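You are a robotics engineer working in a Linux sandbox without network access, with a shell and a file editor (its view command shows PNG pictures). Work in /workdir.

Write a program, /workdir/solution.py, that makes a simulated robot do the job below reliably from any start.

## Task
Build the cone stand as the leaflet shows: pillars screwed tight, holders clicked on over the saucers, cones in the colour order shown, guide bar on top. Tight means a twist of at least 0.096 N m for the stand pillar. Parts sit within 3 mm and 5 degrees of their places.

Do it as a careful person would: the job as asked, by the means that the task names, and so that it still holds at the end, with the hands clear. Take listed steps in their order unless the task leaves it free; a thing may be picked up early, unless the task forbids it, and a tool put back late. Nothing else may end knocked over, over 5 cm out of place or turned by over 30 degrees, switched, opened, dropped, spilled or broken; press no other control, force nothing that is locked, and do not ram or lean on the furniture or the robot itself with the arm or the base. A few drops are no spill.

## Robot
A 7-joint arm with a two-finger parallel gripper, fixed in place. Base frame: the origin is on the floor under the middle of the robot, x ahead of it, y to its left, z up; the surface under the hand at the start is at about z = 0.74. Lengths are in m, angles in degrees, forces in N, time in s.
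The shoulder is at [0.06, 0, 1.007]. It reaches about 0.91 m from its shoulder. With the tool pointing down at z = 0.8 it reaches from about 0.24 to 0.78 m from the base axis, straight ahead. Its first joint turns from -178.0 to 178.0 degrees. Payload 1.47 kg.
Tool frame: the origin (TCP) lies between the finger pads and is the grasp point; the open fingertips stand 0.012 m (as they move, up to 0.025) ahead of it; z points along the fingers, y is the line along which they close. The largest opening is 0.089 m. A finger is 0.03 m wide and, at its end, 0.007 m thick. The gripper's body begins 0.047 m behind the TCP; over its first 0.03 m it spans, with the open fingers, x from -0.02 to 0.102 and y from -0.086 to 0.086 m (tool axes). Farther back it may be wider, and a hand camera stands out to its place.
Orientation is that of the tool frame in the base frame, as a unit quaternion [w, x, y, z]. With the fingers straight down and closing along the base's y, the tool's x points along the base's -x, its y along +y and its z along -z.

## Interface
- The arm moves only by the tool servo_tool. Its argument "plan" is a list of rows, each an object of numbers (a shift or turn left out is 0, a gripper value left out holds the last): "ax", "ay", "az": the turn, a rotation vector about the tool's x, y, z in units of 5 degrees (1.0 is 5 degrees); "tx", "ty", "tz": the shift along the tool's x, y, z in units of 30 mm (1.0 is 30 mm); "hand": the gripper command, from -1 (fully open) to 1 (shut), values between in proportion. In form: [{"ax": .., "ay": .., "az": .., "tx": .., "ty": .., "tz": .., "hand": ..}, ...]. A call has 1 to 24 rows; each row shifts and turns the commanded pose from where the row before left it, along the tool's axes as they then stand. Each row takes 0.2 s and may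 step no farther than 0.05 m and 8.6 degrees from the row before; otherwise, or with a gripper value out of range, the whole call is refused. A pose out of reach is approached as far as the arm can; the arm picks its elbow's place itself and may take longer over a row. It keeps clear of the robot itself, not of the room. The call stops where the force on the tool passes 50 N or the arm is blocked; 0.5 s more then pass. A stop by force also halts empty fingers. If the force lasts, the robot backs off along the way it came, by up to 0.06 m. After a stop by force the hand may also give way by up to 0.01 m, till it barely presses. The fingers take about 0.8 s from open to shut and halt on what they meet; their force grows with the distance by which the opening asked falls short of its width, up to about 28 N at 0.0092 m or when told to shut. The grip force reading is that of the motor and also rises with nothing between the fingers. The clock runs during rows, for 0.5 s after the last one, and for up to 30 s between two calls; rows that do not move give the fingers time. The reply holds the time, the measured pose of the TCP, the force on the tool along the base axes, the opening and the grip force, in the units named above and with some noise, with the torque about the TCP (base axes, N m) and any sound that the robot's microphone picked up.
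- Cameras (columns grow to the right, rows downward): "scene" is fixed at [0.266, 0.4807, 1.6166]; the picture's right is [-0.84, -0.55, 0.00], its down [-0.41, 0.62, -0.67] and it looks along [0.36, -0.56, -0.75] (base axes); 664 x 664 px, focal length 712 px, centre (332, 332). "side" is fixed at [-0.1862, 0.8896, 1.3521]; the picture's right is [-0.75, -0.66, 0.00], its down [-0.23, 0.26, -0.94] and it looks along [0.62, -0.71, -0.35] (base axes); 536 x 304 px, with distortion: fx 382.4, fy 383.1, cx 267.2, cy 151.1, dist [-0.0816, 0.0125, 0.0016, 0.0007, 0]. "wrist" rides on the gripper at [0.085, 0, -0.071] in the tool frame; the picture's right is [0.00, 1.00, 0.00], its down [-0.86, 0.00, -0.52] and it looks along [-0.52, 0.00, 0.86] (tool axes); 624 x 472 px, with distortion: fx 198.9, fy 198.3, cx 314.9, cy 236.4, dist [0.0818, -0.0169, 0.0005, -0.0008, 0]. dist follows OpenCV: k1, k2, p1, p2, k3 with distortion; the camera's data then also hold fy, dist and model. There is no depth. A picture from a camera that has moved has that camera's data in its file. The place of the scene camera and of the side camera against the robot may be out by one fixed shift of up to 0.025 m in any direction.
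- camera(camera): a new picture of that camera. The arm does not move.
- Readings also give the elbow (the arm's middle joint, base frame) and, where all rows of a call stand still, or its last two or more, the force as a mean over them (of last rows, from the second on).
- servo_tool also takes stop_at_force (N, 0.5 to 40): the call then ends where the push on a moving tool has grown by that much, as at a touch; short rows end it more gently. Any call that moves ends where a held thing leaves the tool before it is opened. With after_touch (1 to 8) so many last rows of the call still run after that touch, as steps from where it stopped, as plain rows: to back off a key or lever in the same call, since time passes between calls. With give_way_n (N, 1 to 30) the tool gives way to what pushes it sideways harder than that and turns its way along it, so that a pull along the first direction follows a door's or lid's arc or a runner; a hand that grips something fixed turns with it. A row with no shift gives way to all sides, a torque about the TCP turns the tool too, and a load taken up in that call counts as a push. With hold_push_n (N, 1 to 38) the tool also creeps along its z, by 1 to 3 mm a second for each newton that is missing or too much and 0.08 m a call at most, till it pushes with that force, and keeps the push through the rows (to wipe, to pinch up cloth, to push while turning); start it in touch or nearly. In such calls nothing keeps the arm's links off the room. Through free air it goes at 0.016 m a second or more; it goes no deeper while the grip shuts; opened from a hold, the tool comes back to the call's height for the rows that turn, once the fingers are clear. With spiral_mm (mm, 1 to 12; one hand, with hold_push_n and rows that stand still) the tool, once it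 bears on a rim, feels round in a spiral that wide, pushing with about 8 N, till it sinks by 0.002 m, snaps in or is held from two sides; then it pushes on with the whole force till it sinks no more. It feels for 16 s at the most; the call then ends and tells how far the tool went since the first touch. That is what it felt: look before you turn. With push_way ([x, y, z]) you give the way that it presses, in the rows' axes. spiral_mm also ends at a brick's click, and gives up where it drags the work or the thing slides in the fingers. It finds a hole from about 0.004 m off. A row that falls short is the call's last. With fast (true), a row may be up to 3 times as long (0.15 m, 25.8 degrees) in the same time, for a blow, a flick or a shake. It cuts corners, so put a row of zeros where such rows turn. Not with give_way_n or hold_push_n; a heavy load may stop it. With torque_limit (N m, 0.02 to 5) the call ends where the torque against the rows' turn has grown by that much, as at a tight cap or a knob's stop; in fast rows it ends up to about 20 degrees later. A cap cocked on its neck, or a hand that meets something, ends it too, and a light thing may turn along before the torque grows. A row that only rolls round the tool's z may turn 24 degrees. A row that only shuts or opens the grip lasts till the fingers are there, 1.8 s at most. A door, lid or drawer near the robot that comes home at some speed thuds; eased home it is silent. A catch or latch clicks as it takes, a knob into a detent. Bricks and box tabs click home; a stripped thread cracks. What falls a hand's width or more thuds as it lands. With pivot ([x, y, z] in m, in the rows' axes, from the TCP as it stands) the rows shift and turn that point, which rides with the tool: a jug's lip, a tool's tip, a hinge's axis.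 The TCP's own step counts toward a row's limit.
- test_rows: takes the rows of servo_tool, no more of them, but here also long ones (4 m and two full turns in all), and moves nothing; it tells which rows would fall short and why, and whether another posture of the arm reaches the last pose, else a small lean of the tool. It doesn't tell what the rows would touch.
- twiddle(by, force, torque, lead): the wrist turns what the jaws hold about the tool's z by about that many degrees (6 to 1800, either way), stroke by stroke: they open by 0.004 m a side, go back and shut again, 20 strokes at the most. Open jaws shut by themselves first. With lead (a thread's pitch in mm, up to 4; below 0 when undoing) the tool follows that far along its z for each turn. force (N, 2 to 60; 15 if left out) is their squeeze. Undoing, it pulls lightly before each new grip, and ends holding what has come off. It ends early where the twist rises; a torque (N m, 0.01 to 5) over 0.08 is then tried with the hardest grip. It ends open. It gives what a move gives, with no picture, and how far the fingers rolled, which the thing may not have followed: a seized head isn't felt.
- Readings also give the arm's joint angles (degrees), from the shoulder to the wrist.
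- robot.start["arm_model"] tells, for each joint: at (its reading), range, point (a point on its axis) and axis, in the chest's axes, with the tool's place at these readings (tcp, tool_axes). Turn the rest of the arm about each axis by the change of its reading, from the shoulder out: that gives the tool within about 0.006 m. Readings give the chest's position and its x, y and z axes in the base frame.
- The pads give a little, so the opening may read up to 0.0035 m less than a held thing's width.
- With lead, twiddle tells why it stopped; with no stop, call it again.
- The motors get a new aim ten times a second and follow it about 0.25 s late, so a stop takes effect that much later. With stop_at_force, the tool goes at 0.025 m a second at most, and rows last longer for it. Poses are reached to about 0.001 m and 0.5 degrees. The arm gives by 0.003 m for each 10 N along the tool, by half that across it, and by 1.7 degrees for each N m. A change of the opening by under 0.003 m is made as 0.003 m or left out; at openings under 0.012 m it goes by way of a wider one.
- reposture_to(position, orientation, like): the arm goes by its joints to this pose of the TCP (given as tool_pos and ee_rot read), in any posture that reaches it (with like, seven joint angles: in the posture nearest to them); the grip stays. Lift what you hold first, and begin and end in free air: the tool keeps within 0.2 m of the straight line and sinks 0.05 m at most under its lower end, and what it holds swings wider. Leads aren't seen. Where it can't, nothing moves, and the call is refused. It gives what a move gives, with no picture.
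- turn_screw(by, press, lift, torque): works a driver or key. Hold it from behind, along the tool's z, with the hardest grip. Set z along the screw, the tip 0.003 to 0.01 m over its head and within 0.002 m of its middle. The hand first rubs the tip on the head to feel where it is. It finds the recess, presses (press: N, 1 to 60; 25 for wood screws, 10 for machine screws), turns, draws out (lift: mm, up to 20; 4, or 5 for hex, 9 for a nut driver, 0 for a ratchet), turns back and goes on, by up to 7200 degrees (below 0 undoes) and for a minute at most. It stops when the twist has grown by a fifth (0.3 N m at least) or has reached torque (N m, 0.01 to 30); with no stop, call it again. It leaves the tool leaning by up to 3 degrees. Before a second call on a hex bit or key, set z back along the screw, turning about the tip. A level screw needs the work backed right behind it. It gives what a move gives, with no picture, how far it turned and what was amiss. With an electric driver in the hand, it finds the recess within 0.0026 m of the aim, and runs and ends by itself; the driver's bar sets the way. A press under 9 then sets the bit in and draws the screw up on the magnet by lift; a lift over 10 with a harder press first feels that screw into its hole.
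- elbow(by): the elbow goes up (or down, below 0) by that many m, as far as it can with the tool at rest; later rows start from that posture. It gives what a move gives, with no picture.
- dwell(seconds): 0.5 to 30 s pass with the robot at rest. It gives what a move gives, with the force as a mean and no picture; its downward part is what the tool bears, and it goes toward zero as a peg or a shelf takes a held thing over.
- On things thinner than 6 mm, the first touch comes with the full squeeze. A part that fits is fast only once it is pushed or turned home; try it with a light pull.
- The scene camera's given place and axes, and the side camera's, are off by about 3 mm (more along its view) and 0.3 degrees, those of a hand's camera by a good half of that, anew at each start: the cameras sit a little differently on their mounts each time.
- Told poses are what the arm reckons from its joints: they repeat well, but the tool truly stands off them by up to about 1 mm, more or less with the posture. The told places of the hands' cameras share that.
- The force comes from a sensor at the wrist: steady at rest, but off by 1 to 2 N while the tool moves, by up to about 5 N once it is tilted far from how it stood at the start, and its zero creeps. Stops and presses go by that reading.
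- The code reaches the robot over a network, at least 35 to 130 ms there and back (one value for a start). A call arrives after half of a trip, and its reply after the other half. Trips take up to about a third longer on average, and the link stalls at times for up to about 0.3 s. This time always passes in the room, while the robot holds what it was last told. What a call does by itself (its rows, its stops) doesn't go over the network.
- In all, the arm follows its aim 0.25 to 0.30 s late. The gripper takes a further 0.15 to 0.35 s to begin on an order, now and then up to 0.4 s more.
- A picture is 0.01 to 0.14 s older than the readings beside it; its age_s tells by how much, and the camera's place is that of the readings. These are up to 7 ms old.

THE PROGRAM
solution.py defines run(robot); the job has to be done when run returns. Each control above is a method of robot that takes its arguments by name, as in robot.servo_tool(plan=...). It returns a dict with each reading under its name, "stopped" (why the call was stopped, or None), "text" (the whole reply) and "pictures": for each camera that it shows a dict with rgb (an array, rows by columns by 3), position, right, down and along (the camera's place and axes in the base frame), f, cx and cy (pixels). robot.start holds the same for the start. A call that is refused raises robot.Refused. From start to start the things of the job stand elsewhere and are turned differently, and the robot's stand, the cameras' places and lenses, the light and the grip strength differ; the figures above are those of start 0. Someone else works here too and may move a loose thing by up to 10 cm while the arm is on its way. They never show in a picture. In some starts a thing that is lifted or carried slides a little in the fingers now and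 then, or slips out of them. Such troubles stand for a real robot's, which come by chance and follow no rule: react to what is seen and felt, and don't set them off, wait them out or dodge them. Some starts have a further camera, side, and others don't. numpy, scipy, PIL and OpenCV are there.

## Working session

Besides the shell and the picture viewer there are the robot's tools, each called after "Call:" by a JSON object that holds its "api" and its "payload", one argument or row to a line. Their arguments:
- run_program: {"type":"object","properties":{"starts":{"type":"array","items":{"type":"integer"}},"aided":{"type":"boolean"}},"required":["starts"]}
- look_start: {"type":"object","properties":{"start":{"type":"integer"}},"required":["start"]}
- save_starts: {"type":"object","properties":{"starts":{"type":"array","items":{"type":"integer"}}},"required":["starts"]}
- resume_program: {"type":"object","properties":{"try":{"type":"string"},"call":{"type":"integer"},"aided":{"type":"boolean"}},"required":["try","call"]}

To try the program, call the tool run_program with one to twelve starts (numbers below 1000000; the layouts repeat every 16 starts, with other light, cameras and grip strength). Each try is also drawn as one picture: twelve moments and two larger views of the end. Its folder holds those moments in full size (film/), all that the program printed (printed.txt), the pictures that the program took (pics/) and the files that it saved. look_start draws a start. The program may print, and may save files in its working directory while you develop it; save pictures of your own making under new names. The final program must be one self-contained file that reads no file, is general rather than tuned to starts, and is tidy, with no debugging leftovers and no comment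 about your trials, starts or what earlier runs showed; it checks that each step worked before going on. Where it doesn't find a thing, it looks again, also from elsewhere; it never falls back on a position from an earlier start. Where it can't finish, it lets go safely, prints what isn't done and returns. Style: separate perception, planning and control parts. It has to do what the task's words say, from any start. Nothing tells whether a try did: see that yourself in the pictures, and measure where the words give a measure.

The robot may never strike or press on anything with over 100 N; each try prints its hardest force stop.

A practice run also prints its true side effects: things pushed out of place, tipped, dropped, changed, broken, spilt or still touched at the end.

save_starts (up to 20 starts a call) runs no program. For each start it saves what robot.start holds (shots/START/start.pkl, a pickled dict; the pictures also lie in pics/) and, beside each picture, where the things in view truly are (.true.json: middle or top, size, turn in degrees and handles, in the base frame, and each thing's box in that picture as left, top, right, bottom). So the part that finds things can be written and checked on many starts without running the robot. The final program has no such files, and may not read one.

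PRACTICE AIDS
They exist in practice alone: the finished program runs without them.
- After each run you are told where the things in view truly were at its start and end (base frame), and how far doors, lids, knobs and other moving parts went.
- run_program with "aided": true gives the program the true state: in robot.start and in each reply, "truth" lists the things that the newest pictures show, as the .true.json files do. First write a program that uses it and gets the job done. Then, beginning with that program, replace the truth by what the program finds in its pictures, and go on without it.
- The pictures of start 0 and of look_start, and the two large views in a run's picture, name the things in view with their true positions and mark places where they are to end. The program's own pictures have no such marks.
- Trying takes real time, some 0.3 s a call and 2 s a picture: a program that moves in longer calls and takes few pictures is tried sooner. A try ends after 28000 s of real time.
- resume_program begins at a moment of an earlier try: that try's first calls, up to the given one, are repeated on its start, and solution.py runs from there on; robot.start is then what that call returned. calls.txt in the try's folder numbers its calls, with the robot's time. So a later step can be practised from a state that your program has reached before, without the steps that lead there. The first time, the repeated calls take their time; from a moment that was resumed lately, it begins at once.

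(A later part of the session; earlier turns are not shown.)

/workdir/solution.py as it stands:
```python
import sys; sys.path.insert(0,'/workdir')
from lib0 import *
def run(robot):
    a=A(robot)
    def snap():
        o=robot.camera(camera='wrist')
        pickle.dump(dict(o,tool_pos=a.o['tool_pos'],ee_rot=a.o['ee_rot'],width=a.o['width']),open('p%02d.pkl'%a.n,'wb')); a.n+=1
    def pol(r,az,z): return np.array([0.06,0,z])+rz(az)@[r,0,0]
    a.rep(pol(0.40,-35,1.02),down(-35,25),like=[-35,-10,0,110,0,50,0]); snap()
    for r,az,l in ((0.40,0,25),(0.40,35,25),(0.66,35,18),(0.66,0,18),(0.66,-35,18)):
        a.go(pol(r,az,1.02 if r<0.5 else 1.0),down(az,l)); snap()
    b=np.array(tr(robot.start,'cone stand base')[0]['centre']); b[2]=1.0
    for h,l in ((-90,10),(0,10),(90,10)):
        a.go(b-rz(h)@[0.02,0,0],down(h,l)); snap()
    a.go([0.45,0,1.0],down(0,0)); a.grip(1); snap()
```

```bash
cd /workdir; ls; wc -l src/*.py; cat build.py; cat src/a_geometry.py src/b_kit.py src/c_robot.py
```

```text
__pycache__
a.log
b.log
build.py
c.log
core.py
dv.py
e1.py
e10.py
e11.py
e12.py
e12b.py
e13.py
e14.py
e15.py
e16.py
e2.py
e3.py
e4.py
e5.py
e6.py
e7.py
e8.py
e9.py
lib0.py
pics
runs
shots
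solution.py
src
start0
tools.py
v
  129 src/a_geometry.py
  118 src/b_kit.py
   85 src/c_robot.py
  513 src/d_perception.py
  321 src/e_planning.py
 1166 total
import glob,sys
parts=[open(f).read().rstrip('\n') for f in sorted(glob.glob('/workdir/src/*.py'))]
txt='\n\n\n'.join(parts)+'\n'
open('/workdir/core.py','w').write(txt)
if len(sys.argv)>1:
    if sys.argv[1]=='final': open('/workdir/solution.py','w').write(txt)
    else: open('/workdir/solution.py','w').write(txt+'\n\n'+open('/workdir/'+sys.argv[1]).read())
"""Builds a cone stand from its loose parts with one arm, a gripper and the wrist camera.

Sections: geometry, the kit, the robot's shape, perception, planning, control, the job.
Lengths are in metres, angles in degrees, and poses are 4 x 4 matrices in the base frame.
"""
import functools
import itertools
from dataclasses import dataclass, field

import cv2
import numpy as np
from scipy import ndimage
from scipy.spatial import ConvexHull
from scipy.spatial.transform import Rotation

# ======================================================================================
# Geometry
# ======================================================================================

UP = np.array([0.0, 0.0, 1.0])


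def pose(position=(0, 0, 0), rotation=np.eye(3)):
    result = np.eye(4)
    result[:3, :3], result[:3, 3] = rotation, position
    return result


def shift(x=0.0, y=0.0, z=0.0):
    return pose((x, y, z))


def turn(axis, angle):
    """A pure rotation about "x", "y" or "z"."""
    i, j = {"x": (1, 2), "y": (2, 0), "z": (0, 1)}[axis]
    cos, sin = np.cos(np.radians(angle)), np.sin(np.radians(angle))
    result = np.eye(4)
    result[i, i], result[i, j], result[j, i], result[j, j] = cos, -sin, sin, cos
    return result


def inverse(frame):
    return pose(-frame[:3, 3] @ frame[:3, :3], frame[:3, :3].T)


def apply(frame, points):
    return np.asarray(points) @ frame[:3, :3].T + frame[:3, 3]


def unit(vectors):
    return vectors / np.maximum(np.linalg.norm(vectors, axis=-1, keepdims=True), 1e-12)


def wrap(angle):
    return (angle + 180.0) % 360.0 - 180.0


def bearing(vector):
    return np.degrees(np.arctan2(vector[1], vector[0]))


def angle_between(a, b):
    return np.degrees(np.arccos(np.clip(unit(a) @ unit(b), -1, 1)))


def distance(a, b):
    return np.linalg.norm(a[:3, 3] - b[:3, 3])


def rotation_between(a, b):
    """The rotation vector (radians, in the axes of a) that turns pose a into pose b."""
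    return cv2.Rodrigues(a[:3, :3].T @ b[:3, :3])[0].ravel()


def nudged(frame, step):
    """The pose after a shift step[:3] and a rotation step[3:] (radians) in its own axes."""
    return frame @ pose(step[:3], cv2.Rodrigues(np.array(step[3:], float))[0])


def blend(a, b, share):
    """The pose that share of the straight way from a to b."""
    rotation = a[:3, :3] @ cv2.Rodrigues(share * rotation_between(a, b))[0]
    return pose(a[:3, 3] + share * (b[:3, 3] - a[:3, 3]), rotation)


class Solid:
    """A convex polyhedron. If it has a colour, its edges are used to find it in pictures."""

    def __init__(self, corners, colour=None):
        self.corners, self.colour = np.array(corners, float), colour
        hull = ConvexHull(self.corners)
        planes = np.unique(hull.equations.round(6) + 0.0, axis=0)
        self.normals, self.offsets = planes[:, :3], planes[:, 3]
        spacing = np.clip(np.ptp(self.corners, axis=0).max() / 30, 0.003, 0.008)
        samples = []
        for face, neighbours in enumerate(hull.neighbors):
            for other in neighbours[neighbours > face]:
                first, second = hull.equations[[face, other], :3]
                if first @ second > 0.9999:
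                    continue
                a, b = self.corners[np.intersect1d(*hull.simplices[[face, other]])]
                count = max(1, round(np.linalg.norm(b - a) / spacing))
                samples += [(a + (b - a) * (k + 0.5) / count, unit(b - a), first, second)
                            for k in range(count)]
        self.edge_points, self.edge_ways, *self.edge_faces = np.transpose(samples, (1, 0, 2))
        self.edge_sharp = np.sum(self.edge_faces[0] * self.edge_faces[1], axis=1) < 0.7

    def gap(self, points):
        """A lower bound of each point's distance; below zero inside."""
        return (points @ self.normals.T + self.offsets).max(axis=-1)

    def hides(self, points, eye, margin):
        """Whether the solid, grown by margin, lies between each point and the eye."""
        start = points @ self.normals.T + self.offsets - margin
        slope = (eye - points) @ self.normals.T + 1e-12
        crossing = -start / slope
        enter = np.where(slope < 0, crossing, 0.0).max(axis=1)
        leave = np.where(slope > 0, crossing, 1.0).min(axis=1)
        return np.maximum(enter, 0) < np.minimum(leave, 1)


def block(length, width, bottom, top):
    return list(itertools.product((-length / 2, length / 2), (-width / 2, width / 2), (bottom, top)))


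def lathe(*rings, sides=28, at=(0.0, 0.0)):
    """Corners of a body of revolution about z, from rings of (radius, height)."""
    angles = np.arange(sides) * 2 * np.pi / sides
    return [(at[0] + r * np.cos(a), at[1] + r * np.sin(a), z) for r, z in rings for a in angles]
# ======================================================================================
# The kit: shapes of the parts, each in its own frame (origin at its foot, z along its axis)
# ======================================================================================

TABLE = 0.74
BOARD_THICKNESS = 0.009
BASE_TOP = 0.016
SPINDLES = [(x, 0.005) for x in (-0.075, 0.0, 0.075)]  # left to right, lettering in front
STUDS = [(x, 0.005) for x in (-0.128, 0.128)]
PEGS = [(0.02, -0.005), (0.10, -0.005)]  # on the pillar board
SPINDLE_TOP, STUD_TOP = 0.068, 0.025
PILLAR_SHOULDER, PILLAR_LENGTH = 0.165, 0.180
LEAFLET_SIZE, LEAFLET_LEAN = (0.42, 0.297), 29.5
LEAFLET_FACE = shift(z=0.004) @ turn("x", 90 - LEAFLET_LEAN)  # x to the reader's right, y up the page
CONE_COLOURS = ("red", "teal", "yellow")


@dataclass
class Rest:
    """One way in which a thing lies on the table, and how the search for it goes."""
    frame: np.ndarray  # the thing's pose over the point of the table under its middle
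    slices: tuple  # heights over the table at which its cross-section is sought
    yaws: tuple = (0,)
    flips: tuple = (0,)  # further turns that look alike in cross-section
    slack: tuple = (0.006, 3.0)  # how far its height and tilt may differ from this rest
    cue: str = None  # what to seek, if not its colour


@dataclass
class Kind:
    name: str
    count: int
    solids: list
    rests: list
    round: bool = False
    level_tilts: tuple = (0.0,)  # the tilts at which it rests on a level surface

    def __post_init__(self):
        self.colour = self.solids[0].colour
        self.least_match = 0.11 if self.colour in CONE_COLOURS else 0.16  # yarn has soft edges
        self.loose = self.colour not in ("white", "wood")  # a part that goes onto the base
        self.corners = np.vstack([solid.corners for solid in self.solids])
        self.middle = (self.corners.min(axis=0) + self.corners.max(axis=0)) / 2
        self.radius = np.linalg.norm(self.corners - self.middle, axis=1).max()


def lying(length, height, tilt):
    """Pose of a round part on its side, with its middle at that height."""
    return shift(z=height) @ turn("y", tilt) @ shift(z=-length / 2)


def make_kinds():
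    half, whole = tuple(range(0, 180, 15)), tuple(range(0, 360, 20))
    fine = tuple(range(0, 180, 3))
    between = BOARD_THICKNESS / 2
    width, height = LEAFLET_SIZE
    page = apply(LEAFLET_FACE @ shift(y=height / 2), block(width, height, -0.002, 0))
    prop = [(x, y, z) for x in (-0.19, 0.19) for y, z in ((0.02, 0), (0.193, 0), (0.135, 0.22))]
    kinds = [
        Kind("leaflet", 1, [Solid(page, "white"), Solid(prop)],
             [Rest(shift(), (0.012, 0.04, 0.08), tuple(range(0, 360, 3)), slack=(0.001, 1.0))]),
        Kind("pillar board", 1, [Solid(block(0.30, 0.21, 0, BOARD_THICKNESS), "wood")],
             [Rest(shift(), (0.008,), fine, slack=(0.001, 0.1))]),
        Kind("cone board", 1, [Solid(block(0.29, 0.20, 0, BOARD_THICKNESS), "wood")],
             [Rest(shift(), (0.008,), fine, slack=(0.001, 0.1))]),
        Kind("base", 1,
             [Solid(block(0.30, 0.11, 0, BASE_TOP), "white")]
             + [Solid(lathe((0.003, BASE_TOP), (0.003, SPINDLE_TOP), sides=8, at=at))
                for at in SPINDLES]
             + [Solid(lathe((0.004, BASE_TOP), (0.004, STUD_TOP), sides=8, at=at)) for at in STUDS],
             [Rest(shift(), (0.015,), fine, slack=(0.001, 0.1))]),
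        Kind("bar", 1, [Solid(block(0.28, 0.02, 0, 0.008), "black")],
             [Rest(shift(z=z), (z + 0.006,), fine, slack=(0.005, 2.0)) for z in (0.017, 0.003)]),
        Kind("saucer", 3, [Solid(lathe((0.0284, 0), (0.0288, 0.012)), "black")],
             [Rest(shift(z=0.007), (0.014,), slack=(0.006, 12.0))], round=True),
        Kind("holder", 3, [Solid(lathe((0.0174, 0), (0.0123, 0.05)), "grey")],
             [Rest(lying(0.05, 0.015 + between, 95.7), (0.02,), half, (0, 180)),
              Rest(shift(z=between), (0.012, 0.03, 0.046))], True, (0.0, 95.8))]
    for colour in CONE_COLOURS:
        kinds.append(Kind(
            colour + " cone", 1,
            [Solid(lathe((0.021, 0.008), (0.0275, 0.0135), (0.0205, 0.0855), (0.013, 0.089)), colour),
             Solid(lathe((0.023, 0), (0.023, 0.003)), "plain"),
             Solid(lathe((0.0125, 0.089), (0.0116, 0.1)), "plain")],
            [Rest(shift(z=0.007), (0.025, 0.055, 0.085))]
            + [Rest(lying(0.1, z, tilt), (z,), half, (0, 180), (0.008, 12.0))
               for z, tilt in ((0.025, 95.6), (0.038, 82.0))], True, (0.0, 95.6)))
    kinds.append(Kind(
        "pillar", 2,
        [Solid(lathe((0.0098, 0), (0.0098, PILLAR_SHOULDER), sides=6), "plain"),
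         Solid(lathe((0.0035, PILLAR_SHOULDER), (0.0035, PILLAR_LENGTH), sides=8))],
        [Rest(shift(z=BOARD_THICKNESS), (0.03, 0.055, 0.08, 0.105, 0.13, 0.155),
              flips=(0, 20, 40), slack=(0.004, 0.5), cue="upright edges")]))
    return {kind.name: kind for kind in kinds}


KINDS = make_kinds()


@dataclass(eq=False)
class Thing:
    kind: Kind
    pose: np.ndarray
    match: float = 0.0  # the share of its outline that the pictures confirmed
    slack: tuple = (0.002, 3.0)  # how unsure its height and its tilt are
    seat: np.ndarray = None  # once mounted, its pose in the frame of the base

    @property
    def middle(self):
        return apply(self.pose, self.kind.middle)

    @property
    def tilt(self):
        return angle_between(self.pose[:3, 2], UP)

    def gap(self, points):
        local = apply(inverse(self.pose), points)
        return np.min([solid.gap(local) for solid in self.kind.solids], axis=0)
# ======================================================================================
# The robot's shape and joints
# ======================================================================================

OPEN = 0.089


def fingertip_reach(opening):
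    """How far the fingertips stand ahead of the TCP; they swing on 55 mm links."""
    return np.sqrt(0.055 ** 2 - (opening / 2 - 0.009) ** 2) - 0.030


@functools.lru_cache(maxsize=None)
def finger_spheres(opening):
    """Both fingers with their links, as rows of (x, y, z, radius) in the tool frame."""
    pad, tip = opening / 2, fingertip_reach(opening)
    swing = np.arcsin((pad - 0.009) / 0.055) + np.radians(24)
    knee = np.array([0.035 + 0.044 * np.sin(swing), -0.092 + 0.044 * np.cos(swing)])
    chain = np.array([(0.035, -0.092), knee, (pad + 0.022, tip - 0.060), (pad + 0.011, tip - 0.047)])
    spheres = [(x, pad + y, tip, 0.0) for x in (-0.015, 0.015) for y in (0, 0.007)]
    spheres += [(x, pad + 0.0035, tip - back, 0.0035)
                for x in np.linspace(-0.0115, 0.0115, 5) for back in (0.0035, 0.009)]
    spheres += [(x, pad + 0.007, tip - back, 0.007)
                for x in (-0.008, 0, 0.008) for back in (0.016, 0.024, 0.032, 0.04)]
    spheres += [(0, *(a + share * (b - a)), 0.013)
                for a, b in zip(chain, chain[1:]) for share in (0.5, 1.0)]
    return np.vstack([spheres, np.array(spheres) * (1, -1, 1, 1)])


HAND_BODY = np.array(
    [(x, y, -0.054, 0.008) for x in (-0.014, 0.014) for y in np.linspace(-0.04, 0.04, 11)]
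    + [(0, y, -0.067, 0.021) for y in np.linspace(-0.032, 0.032, 5)]
    + [(0, y, -0.088, 0.032) for y in (-0.021, 0, 0.021)]
    + [(0, y, z, 0.039) for y in (-0.015, 0.015) for z in (-0.112, -0.138)]
    + [(0, 0, z, 0.046) for z in (-0.17, -0.2, -0.23)]
    + [(0, -0.04, -0.165, 0.018)]
    + [(-0.043, y, z, 0.016) for y in (-0.007, 0.007) for z in (-0.093, -0.111)])
CAMERA_BODY = np.array([(0.092, 0, -0.075, 0.02), (0.088, 0, -0.09, 0.02), (0.06, 0, -0.108, 0.014)])


def hand_spheres(opening):
    return np.vstack([finger_spheres(round(min(opening, OPEN), 3)), HAND_BODY, CAMERA_BODY])


SHOULDER = np.array([0.06, 0.0, 1.007])
UPPER_ARM, FOREARM, FOREARM_BEND = 0.2977, 0.3512, np.radians(12.75)
WRIST_BEHIND, WRIST_ASIDE = 0.247, 0.076
LAST_JOINT_RANGE = 155.0


def arm_posture(tools):
    """The elbow-up posture for an array of tool poses.

    Returns the arm as spheres, the angle of its last joint, and whether the pose is in easy reach.
    """
    axis = tools[:, :3, 2]
    flange = tools[:, :3, 3] - WRIST_BEHIND * axis
    aside = unit((flange - SHOULDER) * (1, 1, 0))
    for _ in range(5):
        wrist = flange - WRIST_ASIDE * aside
        span = np.linalg.norm(wrist - SHOULDER, axis=1, keepdims=True)
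        along = (wrist - SHOULDER) / span
        above = unit(UP - along[:, 2:] * along)
        ahead = np.clip((span ** 2 + UPPER_ARM ** 2 - FOREARM ** 2) / (2 * span), -UPPER_ARM, UPPER_ARM)
        elbow = SHOULDER + ahead * along + np.sqrt(UPPER_ARM ** 2 - ahead ** 2) * above
        chord = unit(wrist - elbow)
        forearm = np.cos(FOREARM_BEND) * chord + np.sin(FOREARM_BEND) * np.cross(np.cross(along, above), chord)
        bend = np.sum(forearm * axis, axis=1, keepdims=True)
        aside = unit(forearm - bend * axis)
    last = np.degrees(np.arctan2(-np.sum(aside * tools[:, :3, 1], axis=1), np.sum(aside * tools[:, :3, 0], axis=1)))
    reachable = ((span[:, 0] < UPPER_ARM + FOREARM - 0.004) & (np.abs(last) < LAST_JOINT_RANGE)
                 & (np.linalg.norm((wrist - SHOULDER)[:, :2], axis=1) > 0.17)
                 & (bend[:, 0] < 0.985) & (bend[:, 0] > -0.75))
    centres = [flange, (flange + wrist) / 2] + [wrist - back * forearm for back in (0, 0.07, 0.14, 0.21)]
    radii = np.array([0.055, 0.06, 0.075, 0.07, 0.07, 0.07])
    return np.dstack([np.stack(centres, axis=1), np.tile(radii, (len(tools), 1))]), last, reachable


def pointing(heading, lean=0.0):
    """The tool pointing down, with the camera's side towards heading and the tips leaning that way."""
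    return turn("z", heading) @ turn("x", 180) @ turn("y", lean)


def around_shoulder(radius, azimuth, height):
    return shift(*SHOULDER[:2], height) @ turn("z", azimuth) @ shift(x=radius)
```

```bash
cd /workdir; cat src/d_perception.py
```

```text
# ======================================================================================
# Perception
# ======================================================================================

# Mean and spread of (greenness, log red/blue, log brightness), each less that of the table.
PALETTE = {
    "table": ((0.0, 0.0, 0.0), (0.018, 0.09, 0.35)),
    "wood": ((-0.037, 0.50, 0.25), (0.022, 0.12, 0.35)),
    "white": ((-0.085, 0.14, 0.65), (0.02, 0.08, 0.22)),
    "grey": ((-0.097, 0.02, 0.0), (0.02, 0.07, 0.25)),
    "black": ((-0.105, 0.09, -0.9), (0.03, 0.11, 0.25)),
    "cloth": ((-0.11, -0.29, 0.0), (0.025, 0.08, 0.45)),
    "teal": ((0.23, -0.62, -0.3), (0.07, 0.16, 0.4)),
    "red": ((-0.23, 1.15, -0.1), (0.06, 0.22, 0.4)),
    "yellow": ((0.29, 1.3, 0.1), (0.09, 0.22, 0.4))}
CONTRASTS = np.float32([[-1.5, 3.0, -1.5], [1.2, 0.0, -1.2], [1 / 3, 1 / 3, 1 / 3]])
FLAT = (0.0003, 0.1)  # slack of a thing that rests on a level surface
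CELL = 0.004
GRID_X, GRID_Y = np.arange(0.2, 1.0, CELL), np.arange(-0.72, 0.72, CELL)


def log_colours(rgb):
    red, green, blue = cv2.split(np.log(cv2.GaussianBlur(np.float32(rgb), (0, 0), 0.7) + 4))
    return cv2.merge([green - (red + blue) / 2, red - blue, (red + green + blue) / 3])


def sample(image, pixels):
    """Bilinear values of an image at an array of (column, row) places."""
    shape = pixels.shape[:-1]
    flat = np.float32(pixels).reshape(-1, 2)
    padded = np.zeros((-(-max(len(flat), 1) // 512) * 512, 2), np.float32)
    padded[:len(flat)] = flat
    values = cv2.remap(image, padded.reshape(-1, 512, 2), None, cv2.INTER_LINEAR,
                       borderMode=cv2.BORDER_REPLICATE)
    return values.reshape(len(padded), -1)[:len(flat)].reshape(shape + image.shape[2:])


class Camera:
    """The wrist camera: its lens, the error of its mount and its colour cast."""

    def __init__(self, picture, tool):
        self.size = picture["rgb"].shape[1::-1]
        self.focal = np.array([picture["f"], picture.get("fy", picture["f"])])
        self.centre = np.array([picture["cx"], picture["cy"]]) - 0.5  # of pixel middles
        self.distortion = np.array(picture.get("dist", np.zeros(5)), float)
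        self.mount = inverse(tool) @ self.told_pose(picture)
        self.error = np.eye(4)
        self.table_colour = None
        matrix = np.array([[self.focal[0], 0, self.centre[0]], [0, self.focal[1], self.centre[1]],
                           [0, 0, 1]])
        pixels = np.float64(np.dstack(np.meshgrid(*map(np.arange, self.size))))
        flat = cv2.undistortPoints(pixels.reshape(-1, 1, 2), matrix, self.distortion)
        self.rays = unit(np.dstack([flat.reshape(pixels.shape), np.ones(pixels.shape[:2])]))
        self.masks = {}

    @staticmethod
    def told_pose(picture):
        return pose(picture["position"], np.transpose([picture[k] for k in ("right", "down", "along")]))

    def project(self, points):
        """Pixels of points in the camera's frame, and whether they fall in the picture."""
        depth = np.maximum(points[..., 2], 1e-4)
        x, y = np.clip(points[..., 0] / depth, -9, 9), np.clip(points[..., 1] / depth, -9, 9)
        k1, k2, p1, p2, k3 = self.distortion
        r2 = x * x + y * y
        radial = 1 + r2 * (k1 + r2 * (k2 + r2 * k3))
        pixels = np.stack([x * radial + 2 * p1 * x * y + p2 * (r2 + 2 * x * x),
                           y * radial + 2 * p2 * x * y + p1 * (r2 + 2 * y * y)], axis=-1)
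        pixels = pixels * self.focal + self.centre
        inside = np.all((pixels > 3) & (pixels < np.array(self.size) - 4), axis=-1)
        return pixels, inside & (r2 < 3.5) & (points[..., 2] > 0.02)

    def free_of_hand(self, opening):
        """1 where the hand does not block the picture."""
        key = round(opening / 0.002)
        if key not in self.masks:
            spheres = hand_spheres(key * 0.002)[:-len(CAMERA_BODY)]
            centres = apply(inverse(self.mount @ self.error), spheres[:, :3])
            ranges = np.linalg.norm(centres, axis=1)
            limits = np.sqrt(1 - np.minimum((spheres[:, 3] + 0.003) / ranges, 1) ** 2)
            free = np.all(self.rays[1::4, 1::4] @ unit(centres).T < limits, axis=-1)
            self.masks[key] = cv2.resize(np.float32(free), self.size)
        return self.masks[key]

    def balance(self, colours, free):
        """The table's colour in this picture; the table is the widest greenish area."""
        pixels = cv2.blur(colours, (5, 5))[::4, ::4][free[::4, ::4] > 0.5]
        if self.table_colour is None:
            counts, *edges = np.histogram2d(*pixels[:, :2].T, (60, 60), ((-0.1, 0.3), (-0.6, 0.6)))
            counts = ndimage.gaussian_filter(counts, 1.5)
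            rivals = np.argwhere((counts == ndimage.maximum_filter(counts, 7))
                                 & (counts > 0.25 * counts.max()))
            peak = max(rivals, key=lambda cell: cell[0] - 0.3 * cell[1])
            self.table_colour = np.array([edges[0][peak[0]], edges[1][peak[1]], 0.0])
            chroma_follows = True
        else:
            chroma_follows = False
        table = pixels[np.all(np.abs(pixels - self.table_colour)[:, :2] < (0.025, 0.1), axis=1)]
        if len(table) > 300:
            first = 0 if chroma_follows else 2
            self.table_colour[first:] = np.median(table, axis=0)[first:]
        return np.float32(self.table_colour)


class View:
    """One wrist picture, with each pixel's likelihood of each colour of the palette."""

    def __init__(self, camera, picture, tcp, opening):
        self.camera, self.rgb, self.opening = camera, picture["rgb"], opening
        self.tool = pose(tcp, camera.told_pose(picture)[:3, :3] @ camera.mount[:3, :3].T)
        self.free = camera.free_of_hand(opening)
        colours = log_colours(self.rgb)
        colours -= camera.balance(colours, self.free)
        self.contrast = cv2.transform(cv2.GaussianBlur(np.float32(self.rgb), (0, 0), 0.6), CONTRASTS)
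        smooth = cv2.GaussianBlur(colours, (0, 0), 0.8)
        odds = {}
        for name, (mean, spread) in PALETTE.items():
            misfit = cv2.transform(np.square((smooth - np.float32(mean)) / np.float32(spread)),
                                   np.ones((1, 3), np.float32))
            odds[name] = 1 / np.square(np.square(1 + misfit / 6))
        total = sum(odds.values()) + np.float32(0.002)
        self.likely = {name: value / total for name, value in odds.items()}
        self.likely["plain"] = 1 - sum(self.likely[name] for name in CONE_COLOURS + ("cloth", "black"))
        self.cues = {}

    @property
    def pose(self):
        return self.tool @ self.camera.mount @ self.camera.error

    def project(self, points):
        """Pixels of points in the base frame, and whether the hand leaves them in sight."""
        pixels, inside = self.camera.project(apply(inverse(self.pose), points))
        return pixels, inside & (sample(self.free, pixels) > 0.5)

    def evidence(self, cue):
        """Per pixel: above 0 if it shows the cue, below 0 if it shows bare ground instead."""
        if cue not in self.cues and cue == "upright edges":
            self.cues[cue] = self.between_upright_edges()
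        elif cue not in self.cues:
            ground = sum(self.likely[name] for name in ("table", "wood") if name != cue)
            self.cues[cue] = self.likely[cue] - 1.5 * ground
        return self.cues[cue]

    def between_upright_edges(self):
        """Evidence for a shiny post, which has no colour of its own: edges on both sides."""
        rays, project = self.camera.rays, self.camera.project
        pixels = project(rays)[0]
        way = np.float32(unit(project(rays + 0.01 * self.pose[2, :3])[0] - pixels))
        side = way[..., ::-1] * np.float32((1, -1))
        streaks = sum(sample(self.contrast, pixels + k * way) for k in range(-6, 7, 2)) / 7
        across, along = (np.linalg.norm(sample(image, pixels + step) - sample(image, pixels - step), axis=-1)
                         for image, step in ((streaks, side), (cv2.blur(self.contrast, (3, 3)), way)))
        edges = np.clip((across - 1.5 * along) / (streaks[..., 2] + 8) / 0.05 - 0.4, 0, 1)
        left, right = (np.max([sample(edges, pixels + sign * k * side) for k in range(0, 15, 2)], axis=0)
                       for sign in (-1, 1))
        return 1.5 * np.minimum(left, right) * (self.likely["plain"] - self.likely["white"]) - 0.3


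class Slices:
    """Evidence of several views, merged on level grids over the table."""

    def __init__(self, views):
        self.views, self.lookups, self.maps = views, {}, {}
        self.cells = np.dstack(np.meshgrid(GRID_X, GRID_Y, [0.0], indexing="ij"))

    def at(self, cue, height):
        if height not in self.lookups:
            projected = [view.project(self.cells + UP * (TABLE + height)) for view in self.views]
            self.lookups[height] = [(np.float32(pixels), seen) for pixels, seen in projected]
        if (cue, height) not in self.maps:
            lookups = self.lookups[height]
            total = sum(sample(view.evidence(cue), pixels) * seen
                        for view, (pixels, seen) in zip(self.views, lookups))
            count = sum(np.float32(seen) for _, seen in lookups)
            self.maps[cue, height] = total / np.maximum(count, min(2, len(self.views)))
        return self.maps[cue, height]


@functools.lru_cache(maxsize=None)
def template(name, rest_index, yaw, height):
    """A kind's cross-section as a filter: its mean inside, less half the mean of a band round it."""
    kind = KINDS[name]
    frame = turn("z", yaw) @ kind.rests[rest_index].frame
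    reach = int((np.abs(apply(frame, kind.solids[0].corners)[:, :2]).max() + 0.016) / CELL)
    steps = np.arange(-reach, reach + 1) * CELL
    cells = np.dstack(np.meshgrid(steps, steps, [height], indexing="ij"))
    inside = np.uint8(kind.solids[0].gap(apply(inverse(frame), cells)) < 0.0015)
    band = cv2.dilate(inside, cv2.getStructuringElement(cv2.MORPH_ELLIPSE, (7, 7))) - inside
    return np.float32(inside / max(inside.sum(), 1) - 0.5 * band / max(band.sum(), 1))


def search(kind, slices, limit):
    """The likeliest places of a kind, as (rest, pose on the table)."""
    found = []
    for index, rest in enumerate(kind.rests):
        scores = np.array([
            np.mean([cv2.filter2D(np.maximum(slices.at(rest.cue or kind.colour, height), -0.5), -1,
                                  template(kind.name, index, yaw, height),
                                  borderType=cv2.BORDER_CONSTANT) for height in rest.slices], axis=0)
            for yaw in rest.yaws])
        best = scores.max(axis=0)
        peaks = np.argwhere((best == ndimage.maximum_filter(best, 9)) & (best > 0.2))
        for i, j in sorted(peaks, key=lambda cell: -best[tuple(cell)])[:limit]:
            place = shift(GRID_X[i], GRID_Y[j], TABLE) @ turn("z", rest.yaws[scores[:, i, j].argmax()])
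            found.append((rest, place))
    return found


def outline(thing, view, others):
    """The visible edge points of a thing: per solid (colour, points, ways, outward, on rim)."""
    eye = apply(inverse(thing.pose), view.pose[:3, 3])
    sight = unit(thing.middle - view.pose[:3, 3])
    nearby = [other for other in others if other is not thing and np.linalg.norm(
        np.cross(other.middle - thing.middle, sight)) < other.kind.radius + thing.kind.radius]
    pieces = []
    for solid in thing.kind.solids:
        if solid.colour is None:
            continue
        towards = unit(eye - solid.edge_points)
        first, second = (np.sum(normals * towards, axis=1) for normals in solid.edge_faces)
        rim = (first > 0) != (second > 0)
        keep = np.flatnonzero(rim | (solid.edge_sharp & (first > 0.1) & (second > 0.1)))
        keep = keep[view.project(apply(thing.pose, solid.edge_points[keep]))[1]]
        for other in nearby + [thing]:
            frame = inverse(other.pose) @ thing.pose
            for blocker in other.kind.solids:
                if blocker is not solid or other is not thing:
                    starts = apply(frame, solid.edge_points[keep] + 0.004 * towards[keep])
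                    keep = keep[~blocker.hides(starts, apply(frame, eye), 0.001)]
        if len(keep):
            outward = solid.edge_faces[0][keep] + solid.edge_faces[1][keep]
            pieces.append((solid.colour, solid.edge_points[keep], solid.edge_ways[keep], outward,
                           rim[keep]))
    return pieces


def measure_edges(thing, view, pieces, reach):
    """Seeks each outline point's edge across the outline, about as far off as reach.

    Returns rows of: the miss in pixels, its weight, whether it is a rim point, and its
    derivatives by a small move of the thing (6) and of the camera (6).
    """
    frame = inverse(view.pose) @ thing.pose
    project, rows = view.camera.project, []
    for colour, points, ways, outward, rim in pieces:
        seen = apply(frame, points)
        pixels = project(seen)[0]
        slopes = np.stack([(project(seen + 1e-5 * axis)[0] - pixels) / 1e-5 for axis in np.eye(3)], -1)
        across = unit(np.einsum("nij,nj->ni", slopes, ways @ frame[:3, :3].T))[:, ::-1] * (1, -1)
        gain = np.einsum("ni,nij->nj", across, slopes)
        sign = np.where(np.sum(gain * (outward @ frame[:3, :3].T), axis=1) < 0, -1, 1)[:, None]
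        across, gain = across * sign, gain * sign
        spread = np.clip(reach * np.linalg.norm(gain, axis=1), 1.2, 14)[:, None]
        span = int(2 * spread.max()) + 4
        steps = np.arange(-span, span + 0.1, 0.5)
        line = pixels[:, None] + steps[:, None] * across[:, None]
        sideways = across[:, None, ::-1] * (1, -1)
        profile = sum(sample(view.contrast, line + k * sideways) for k in (-1.5, 0, 1.5)) / 3
        strength = np.linalg.norm(profile[:, 5:-3] - profile[:, 3:-5], axis=-1)
        strength /= profile[..., 2].mean(axis=1, keepdims=True) + 8
        steps, trust = steps[4:-4], np.ones_like(strength)
        own = sample(view.likely[colour], line)
        inner = np.maximum(own, np.roll(own, 4, axis=1)) if colour in CONE_COLOURS else own
        border = inner[:, :-8] - (0 if colour == "plain" else own[:, 8:])
        trust[rim] = 0.15 + 0.85 * np.clip(border, 0, 1)[rim]
        peak = np.pad((strength[:, 1:-1] >= strength[:, :-2]) & (strength[:, 1:-1] > strength[:, 2:]),
                      ((0, 0), (1, 1)))
        merit = peak * trust * strength / (strength + 0.08) * (sample(view.free, line)[:, 4:-4] > 0.3)
        best = np.clip((merit * np.exp(-0.5 * (steps / spread) ** 2)).argmax(axis=1), 1, len(steps) - 2)
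        each = np.arange(len(best))
        before, top, after = (strength[each, best + k] for k in (-1, 0, 1))
        miss = steps[best] + np.clip(0.25 * (after - before) / (2 * top - before - after + 1e-9), -1, 1)
        own_gain = gain @ frame[:3, :3]
        weight = merit[each, best] / (1 + (miss / spread[:, 0] / 0.6) ** 2) * np.where(rim, 1, 0.5)
        underside = unit(outward) @ thing.pose[2, :3] < -0.6  # blurred by its own shadow
        rows.append(np.column_stack([
            miss, weight * np.where(underside, 0.4, 1), rim * np.where(underside, 0.4, 1),
            own_gain, np.cross(points - thing.kind.middle, own_gain), -gain, -np.cross(seen, gain)]))
    return np.vstack(rows) if rows else np.zeros((0, 15))


def stiffness(frame, places, angles, axes=np.eye(4)):
    """A prior on a pose, in its own axes, from its spreads along and about the given axes."""
    spreads = np.r_[places, np.radians(angles)]
    change = np.kron(np.eye(2), axes[:3, :3].T @ frame[:3, :3])
    return change.T @ np.diag(spreads ** -2) @ change


def resting_stiffness(thing, place=0.008, yaw=20.0):
    height, tilt = thing.slack
    return stiffness(thing.pose, (place, place, height), (tilt, tilt, yaw))


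def confirmed_share(rows, frame):
    """The share of a rim that meets edges, on the side where that is least."""
    rows = rows[rows[:, 2] > 0]
    overall = rows[:, 1].sum() / (rows[:, 2].sum() + 10)
    facing = unit(rows[:, 3:6] @ frame[:2, :3].T)
    sides = np.maximum(facing @ np.transpose(lathe((1, 0), sides=8))[:2], 0) ** 4
    weakest = ((rows[:, 1] @ sides + 3 * overall) / (rows[:, 2] @ sides + 3)).min()
    return np.sqrt(overall * weakest)


def fit(priors, views, others, reaches=(0.006, 0.004, 0.003, 0.002, 0.001, 0.001), calibrate=False):
    """Moves things so that their outlines meet the edges in the views.

    priors maps each thing to the stiffness with which it is tied to its present pose.
    With calibrate, the error of the camera's mount is fitted along with them.
    """
    things, camera = list(priors), views[0].camera
    size = 6 * len(things) + 6
    moved = np.zeros(size)
    moved[-6:] = *camera.error[:3, 3], *rotation_between(np.eye(4), camera.error)
    ties = np.zeros((size, size))
    for k, thing in enumerate(things):
        ties[6 * k:6 * k + 6, 6 * k:6 * k + 6] = priors[thing]
    ties[-6:, -6:] = stiffness(np.eye(4), [0.003] * 3, [0.2] * 3)
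    free = slice(0, size if calibrate else size - 6)
    for step_count, reach in enumerate(reaches):
        if step_count % 2 == 0:
            outlines = {thing: [outline(thing, view, others) for view in views] for thing in things}
        normal, pull = ties.copy(), -ties @ moved
        for k, thing in enumerate(things):
            per_view = [measure_edges(thing, view, pieces, reach)
                        for view, pieces in zip(views, outlines[thing])]
            rows = np.vstack(per_view)
            weights = np.concatenate([r[:, 1] / (1 + len(r) / 60) for r in per_view])
            index = np.r_[6 * k:6 * k + 6, size - 6:size]
            normal[np.ix_(index, index)] += rows[:, 3:].T @ (rows[:, 3:] * weights[:, None])
            pull[index] += rows[:, 3:].T @ (rows[:, 0] * weights)
            thing.match = confirmed_share(rows, thing.pose)
        step = np.zeros(size)
        step[free] = np.linalg.solve(normal[free, free], pull[free])
        moved += step
        for k, thing in enumerate(things):
            middle = pose(thing.kind.middle)
            thing.pose = nudged(thing.pose @ middle, step[6 * k:6 * k + 6]) @ inverse(middle)
        camera.error = nudged(camera.error, step[-6:])


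def in_sight(thing, view):
    return view.project(apply(thing.pose, thing.kind.solids[0].edge_points))[1].mean()


def best_views(thing, views, count=4):
    """The views that show the thing from nearest by."""
    seeing = [view for view in views if in_sight(thing, view) > 0.3]
    return sorted(seeing, key=lambda view: np.linalg.norm(view.pose[:3, 3] - thing.middle))[:count]


def clashes(thing, others):
    """Whether the thing would take up the same room as one of the others."""
    middle = thing.kind.solids[0].corners.mean(axis=0)
    core = apply(thing.pose, np.vstack([middle, (thing.kind.solids[0].corners + middle) / 2]))
    return any(other.gap(core).min() < -0.002 for other in others
               if other is not thing and (other.kind.colour != "wood" or thing.kind.colour == "wood"))


def level_under(point, things):
    """The height of the table, or of a board, under a point."""
    spot = np.array([[point[0], point[1], TABLE + BOARD_THICKNESS / 2]])
    boarded = any(thing.gap(spot)[0] < 0 for thing in things if thing.kind.colour == "wood")
    return TABLE + BOARD_THICKNESS * boarded


def laid_flat(thing, level):
    """The pose nearest to the thing's in which it rests on a level surface."""
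    tilt = min(thing.kind.level_tilts, key=lambda tilt: abs(tilt - thing.tilt))
    hinge = unit(np.cross(UP, thing.pose[:3, 2])) * np.radians(tilt - thing.tilt)
    frame = pose(thing.middle, cv2.Rodrigues(hinge)[0] @ thing.pose[:3, :3]) @ pose(-thing.kind.middle)
    return shift(z=level - apply(frame, thing.kind.corners)[:, 2].min()) @ frame


def settle(thing, views, others):
    """Takes the thing to lie flat on what is under it, unless the views speak against that."""
    others = [other for other in others if other is not thing]
    level = level_under(thing.middle, others) if thing.kind.loose else TABLE
    flat = Thing(thing.kind, laid_flat(thing, level), slack=FLAT)
    corners = apply(flat.pose, thing.kind.corners)
    sunk = any(other.gap(corners).min() < -0.002 for other in others if not other.kind.loose)
    if abs(flat.middle[2] - thing.middle[2]) < 0.006 and not (sunk and thing.kind.loose):
        fit({flat: resting_stiffness(flat)}, views, others, reaches=(0.003, 0.002, 0.001, 0.001))
        if flat.match > 0.9 * thing.match or not thing.kind.loose:
            thing.pose, thing.match, thing.slack = flat.pose, flat.match, flat.slack


def find(kind, count, slices, known):
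    """Up to count things of a kind, apart from the known things."""
    seeds = [(1.0, rest, place) for rest, place in search(kind, slices, 2 * count + 1)]
    if kind.name == "pillar":
        seeds += [(1.4, kind.rests[0], board.pose @ turn("z", yaw) @ shift(*peg))
                  for board in known if board.kind.colour == "wood" for yaw in (0, 180) for peg in PEGS]
    trials = []
    for favour, rest, place in seeds:
        for flip in rest.flips:
            thing = Thing(kind, place @ turn("z", flip) @ rest.frame, slack=rest.slack)
            views = best_views(thing, slices.views)
            if views and not clashes(thing, known):
                fit({thing: resting_stiffness(thing)}, views, known)
                trials.append((favour * thing.match, thing, views))
    found = []
    for _, thing, views in sorted(trials, key=lambda trial: -trial[0]):
        if len(found) < count and thing.match > kind.least_match and not clashes(thing, known + found):
            settle(thing, views, known)
            found.append(thing)
    return found


def lettering_in_front(base, views):
    """Whether the base's lettering lies along its frame's -y edge rather than along its +y edge."""
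    strip = np.dstack(np.meshgrid(np.arange(-0.1, 0.1, 0.001), np.arange(0.041, 0.048, 0.001), [BASE_TOP]))
    ink = []
    for side in (-1, 1):
        wiggles = []
        for view in best_views(base, views):
            pixels, seen = view.project(apply(base.pose, strip * (1, side, 1)))
            shades = np.log(sample(view.contrast[..., 2], pixels) + 4)
            wiggles.append(np.abs(shades[:, 2:] - shades[:, :-2])[seen[:, 2:] & seen[:, :-2]])
        ink.append(np.median(np.concatenate(wiggles)))
    return ink[0] > ink[1]


def read_colour_order(leaflet, views):
    """The cones' colours from left to right in the leaflet's drawing of the finished stand."""
    panel = np.dstack(np.meshgrid(np.arange(0.005, 0.097, 0.001), np.arange(0.04, 0.095, 0.001), [0.0]))
    amounts = np.zeros((len(CONE_COLOURS),) + panel.shape[:2])
    for view in views:
        pixels, seen = view.project(apply(leaflet.pose @ LEAFLET_FACE, panel))
        if seen.all():
            amounts += [sample(view.likely[colour], pixels) for colour in CONE_COLOURS]
    columns = ndimage.gaussian_filter1d(amounts.sum(axis=1), 4, axis=1)
    places = columns.argmax(axis=1)
    if columns.max(axis=1).min() < 3 or np.diff(np.sort(places)).min() < 10:
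        return None
    return [CONE_COLOURS[k] for k in np.argsort(places)]


class Scene:
    """What is known of the things on the table and in the hand."""

    def __init__(self):
        self.things = []
        self.held, self.in_tool = None, None
        self.bare_table = self.cloth_height = np.zeros((len(GRID_X), len(GRID_Y)))

    def one(self, name):
        return next((thing for thing in self.things if thing.kind.name == name), None)

    def loose(self, name):
        return [thing for thing in self.things if thing.kind.name == name and thing.seat is None]

    def mounted(self, name=None):
        return [thing for thing in self.things
                if thing.seat is not None and name in (None, thing.kind.name)]

    def missing(self):
        return [kind.name for kind in KINDS.values()
                if sum(thing.kind is kind for thing in self.things) < kind.count]

    def take_stock(self, views):
        """Finds anew every thing that is neither mounted nor held."""
        slices, known = Slices(views), []
        kept = self.mounted() + [self.held] * (self.held is not None)
        for kind in KINDS.values():
            count = kind.count - sum(thing.kind is kind for thing in kept)
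            found = find(kind, count, slices, known) if count else []
            before = self.one(kind.name)
            if not kind.loose and before and found:
                if before.pose[:3, 0] @ found[0].pose[:3, 0] < 0 and kind.name == "base":
                    found[0].pose = found[0].pose @ turn("z", 180)
                before.pose = found[0].pose
            elif kind.name == "base" and found and not lettering_in_front(found[0], views):
                found[0].pose = found[0].pose @ turn("z", 180)
            known += [before] if before and not kind.loose else found
            if kind.name == "base":
                self.follow_base()
                known += self.mounted()
        self.things = known + [self.held] * (self.held is not None)
        self.bare_table = slices.at("table", 0.0) > 0.3
        self.cloth_height = np.max([height * (slices.at("cloth", height) > 0.5)
                                    for height in (0.012, 0.026, 0.04, 0.055)], axis=0)

    def calibrate(self, views):
        """Fits the camera's mount on the large flat things, seen from several headings."""
        plates = [thing for thing in self.things if not thing.kind.loose and thing.kind.name != "leaflet"]
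        for _ in range(2):
            for thing in plates:
                thing.pose = laid_flat(thing, TABLE)
            fit({thing: resting_stiffness(thing) for thing in plates}, views, self.things, calibrate=True)

    def follow_base(self):
        for thing in self.mounted():
            thing.pose = self.one("base").pose @ thing.seat

    def track(self, thing, views):
        """Refines a resting thing's pose from fresh views; False if it is not seen there."""
        before = thing.pose
        fit({thing: resting_stiffness(thing, 0.005, 10.0)}, views, self.things)
        if thing.match < thing.kind.least_match:
            thing.pose = before
        self.follow_base()
        return thing.pose is not before

    def track_held(self, view):
        """Refines the held thing's pose in the tool: it can slide and swing between the pads."""
        held = self.held
        held.pose = view.tool @ self.in_tool
        prior = stiffness(held.pose, (0.003, 0.0003, 0.004), (0.5, 6.0, 0.5), view.tool)
        fit({held: prior}, [view], self.things)
        if held.match >= held.kind.least_match:
            self.in_tool = inverse(view.tool) @ held.pose
        held.pose = view.tool @ self.in_tool
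        return held.match >= held.kind.least_match
```

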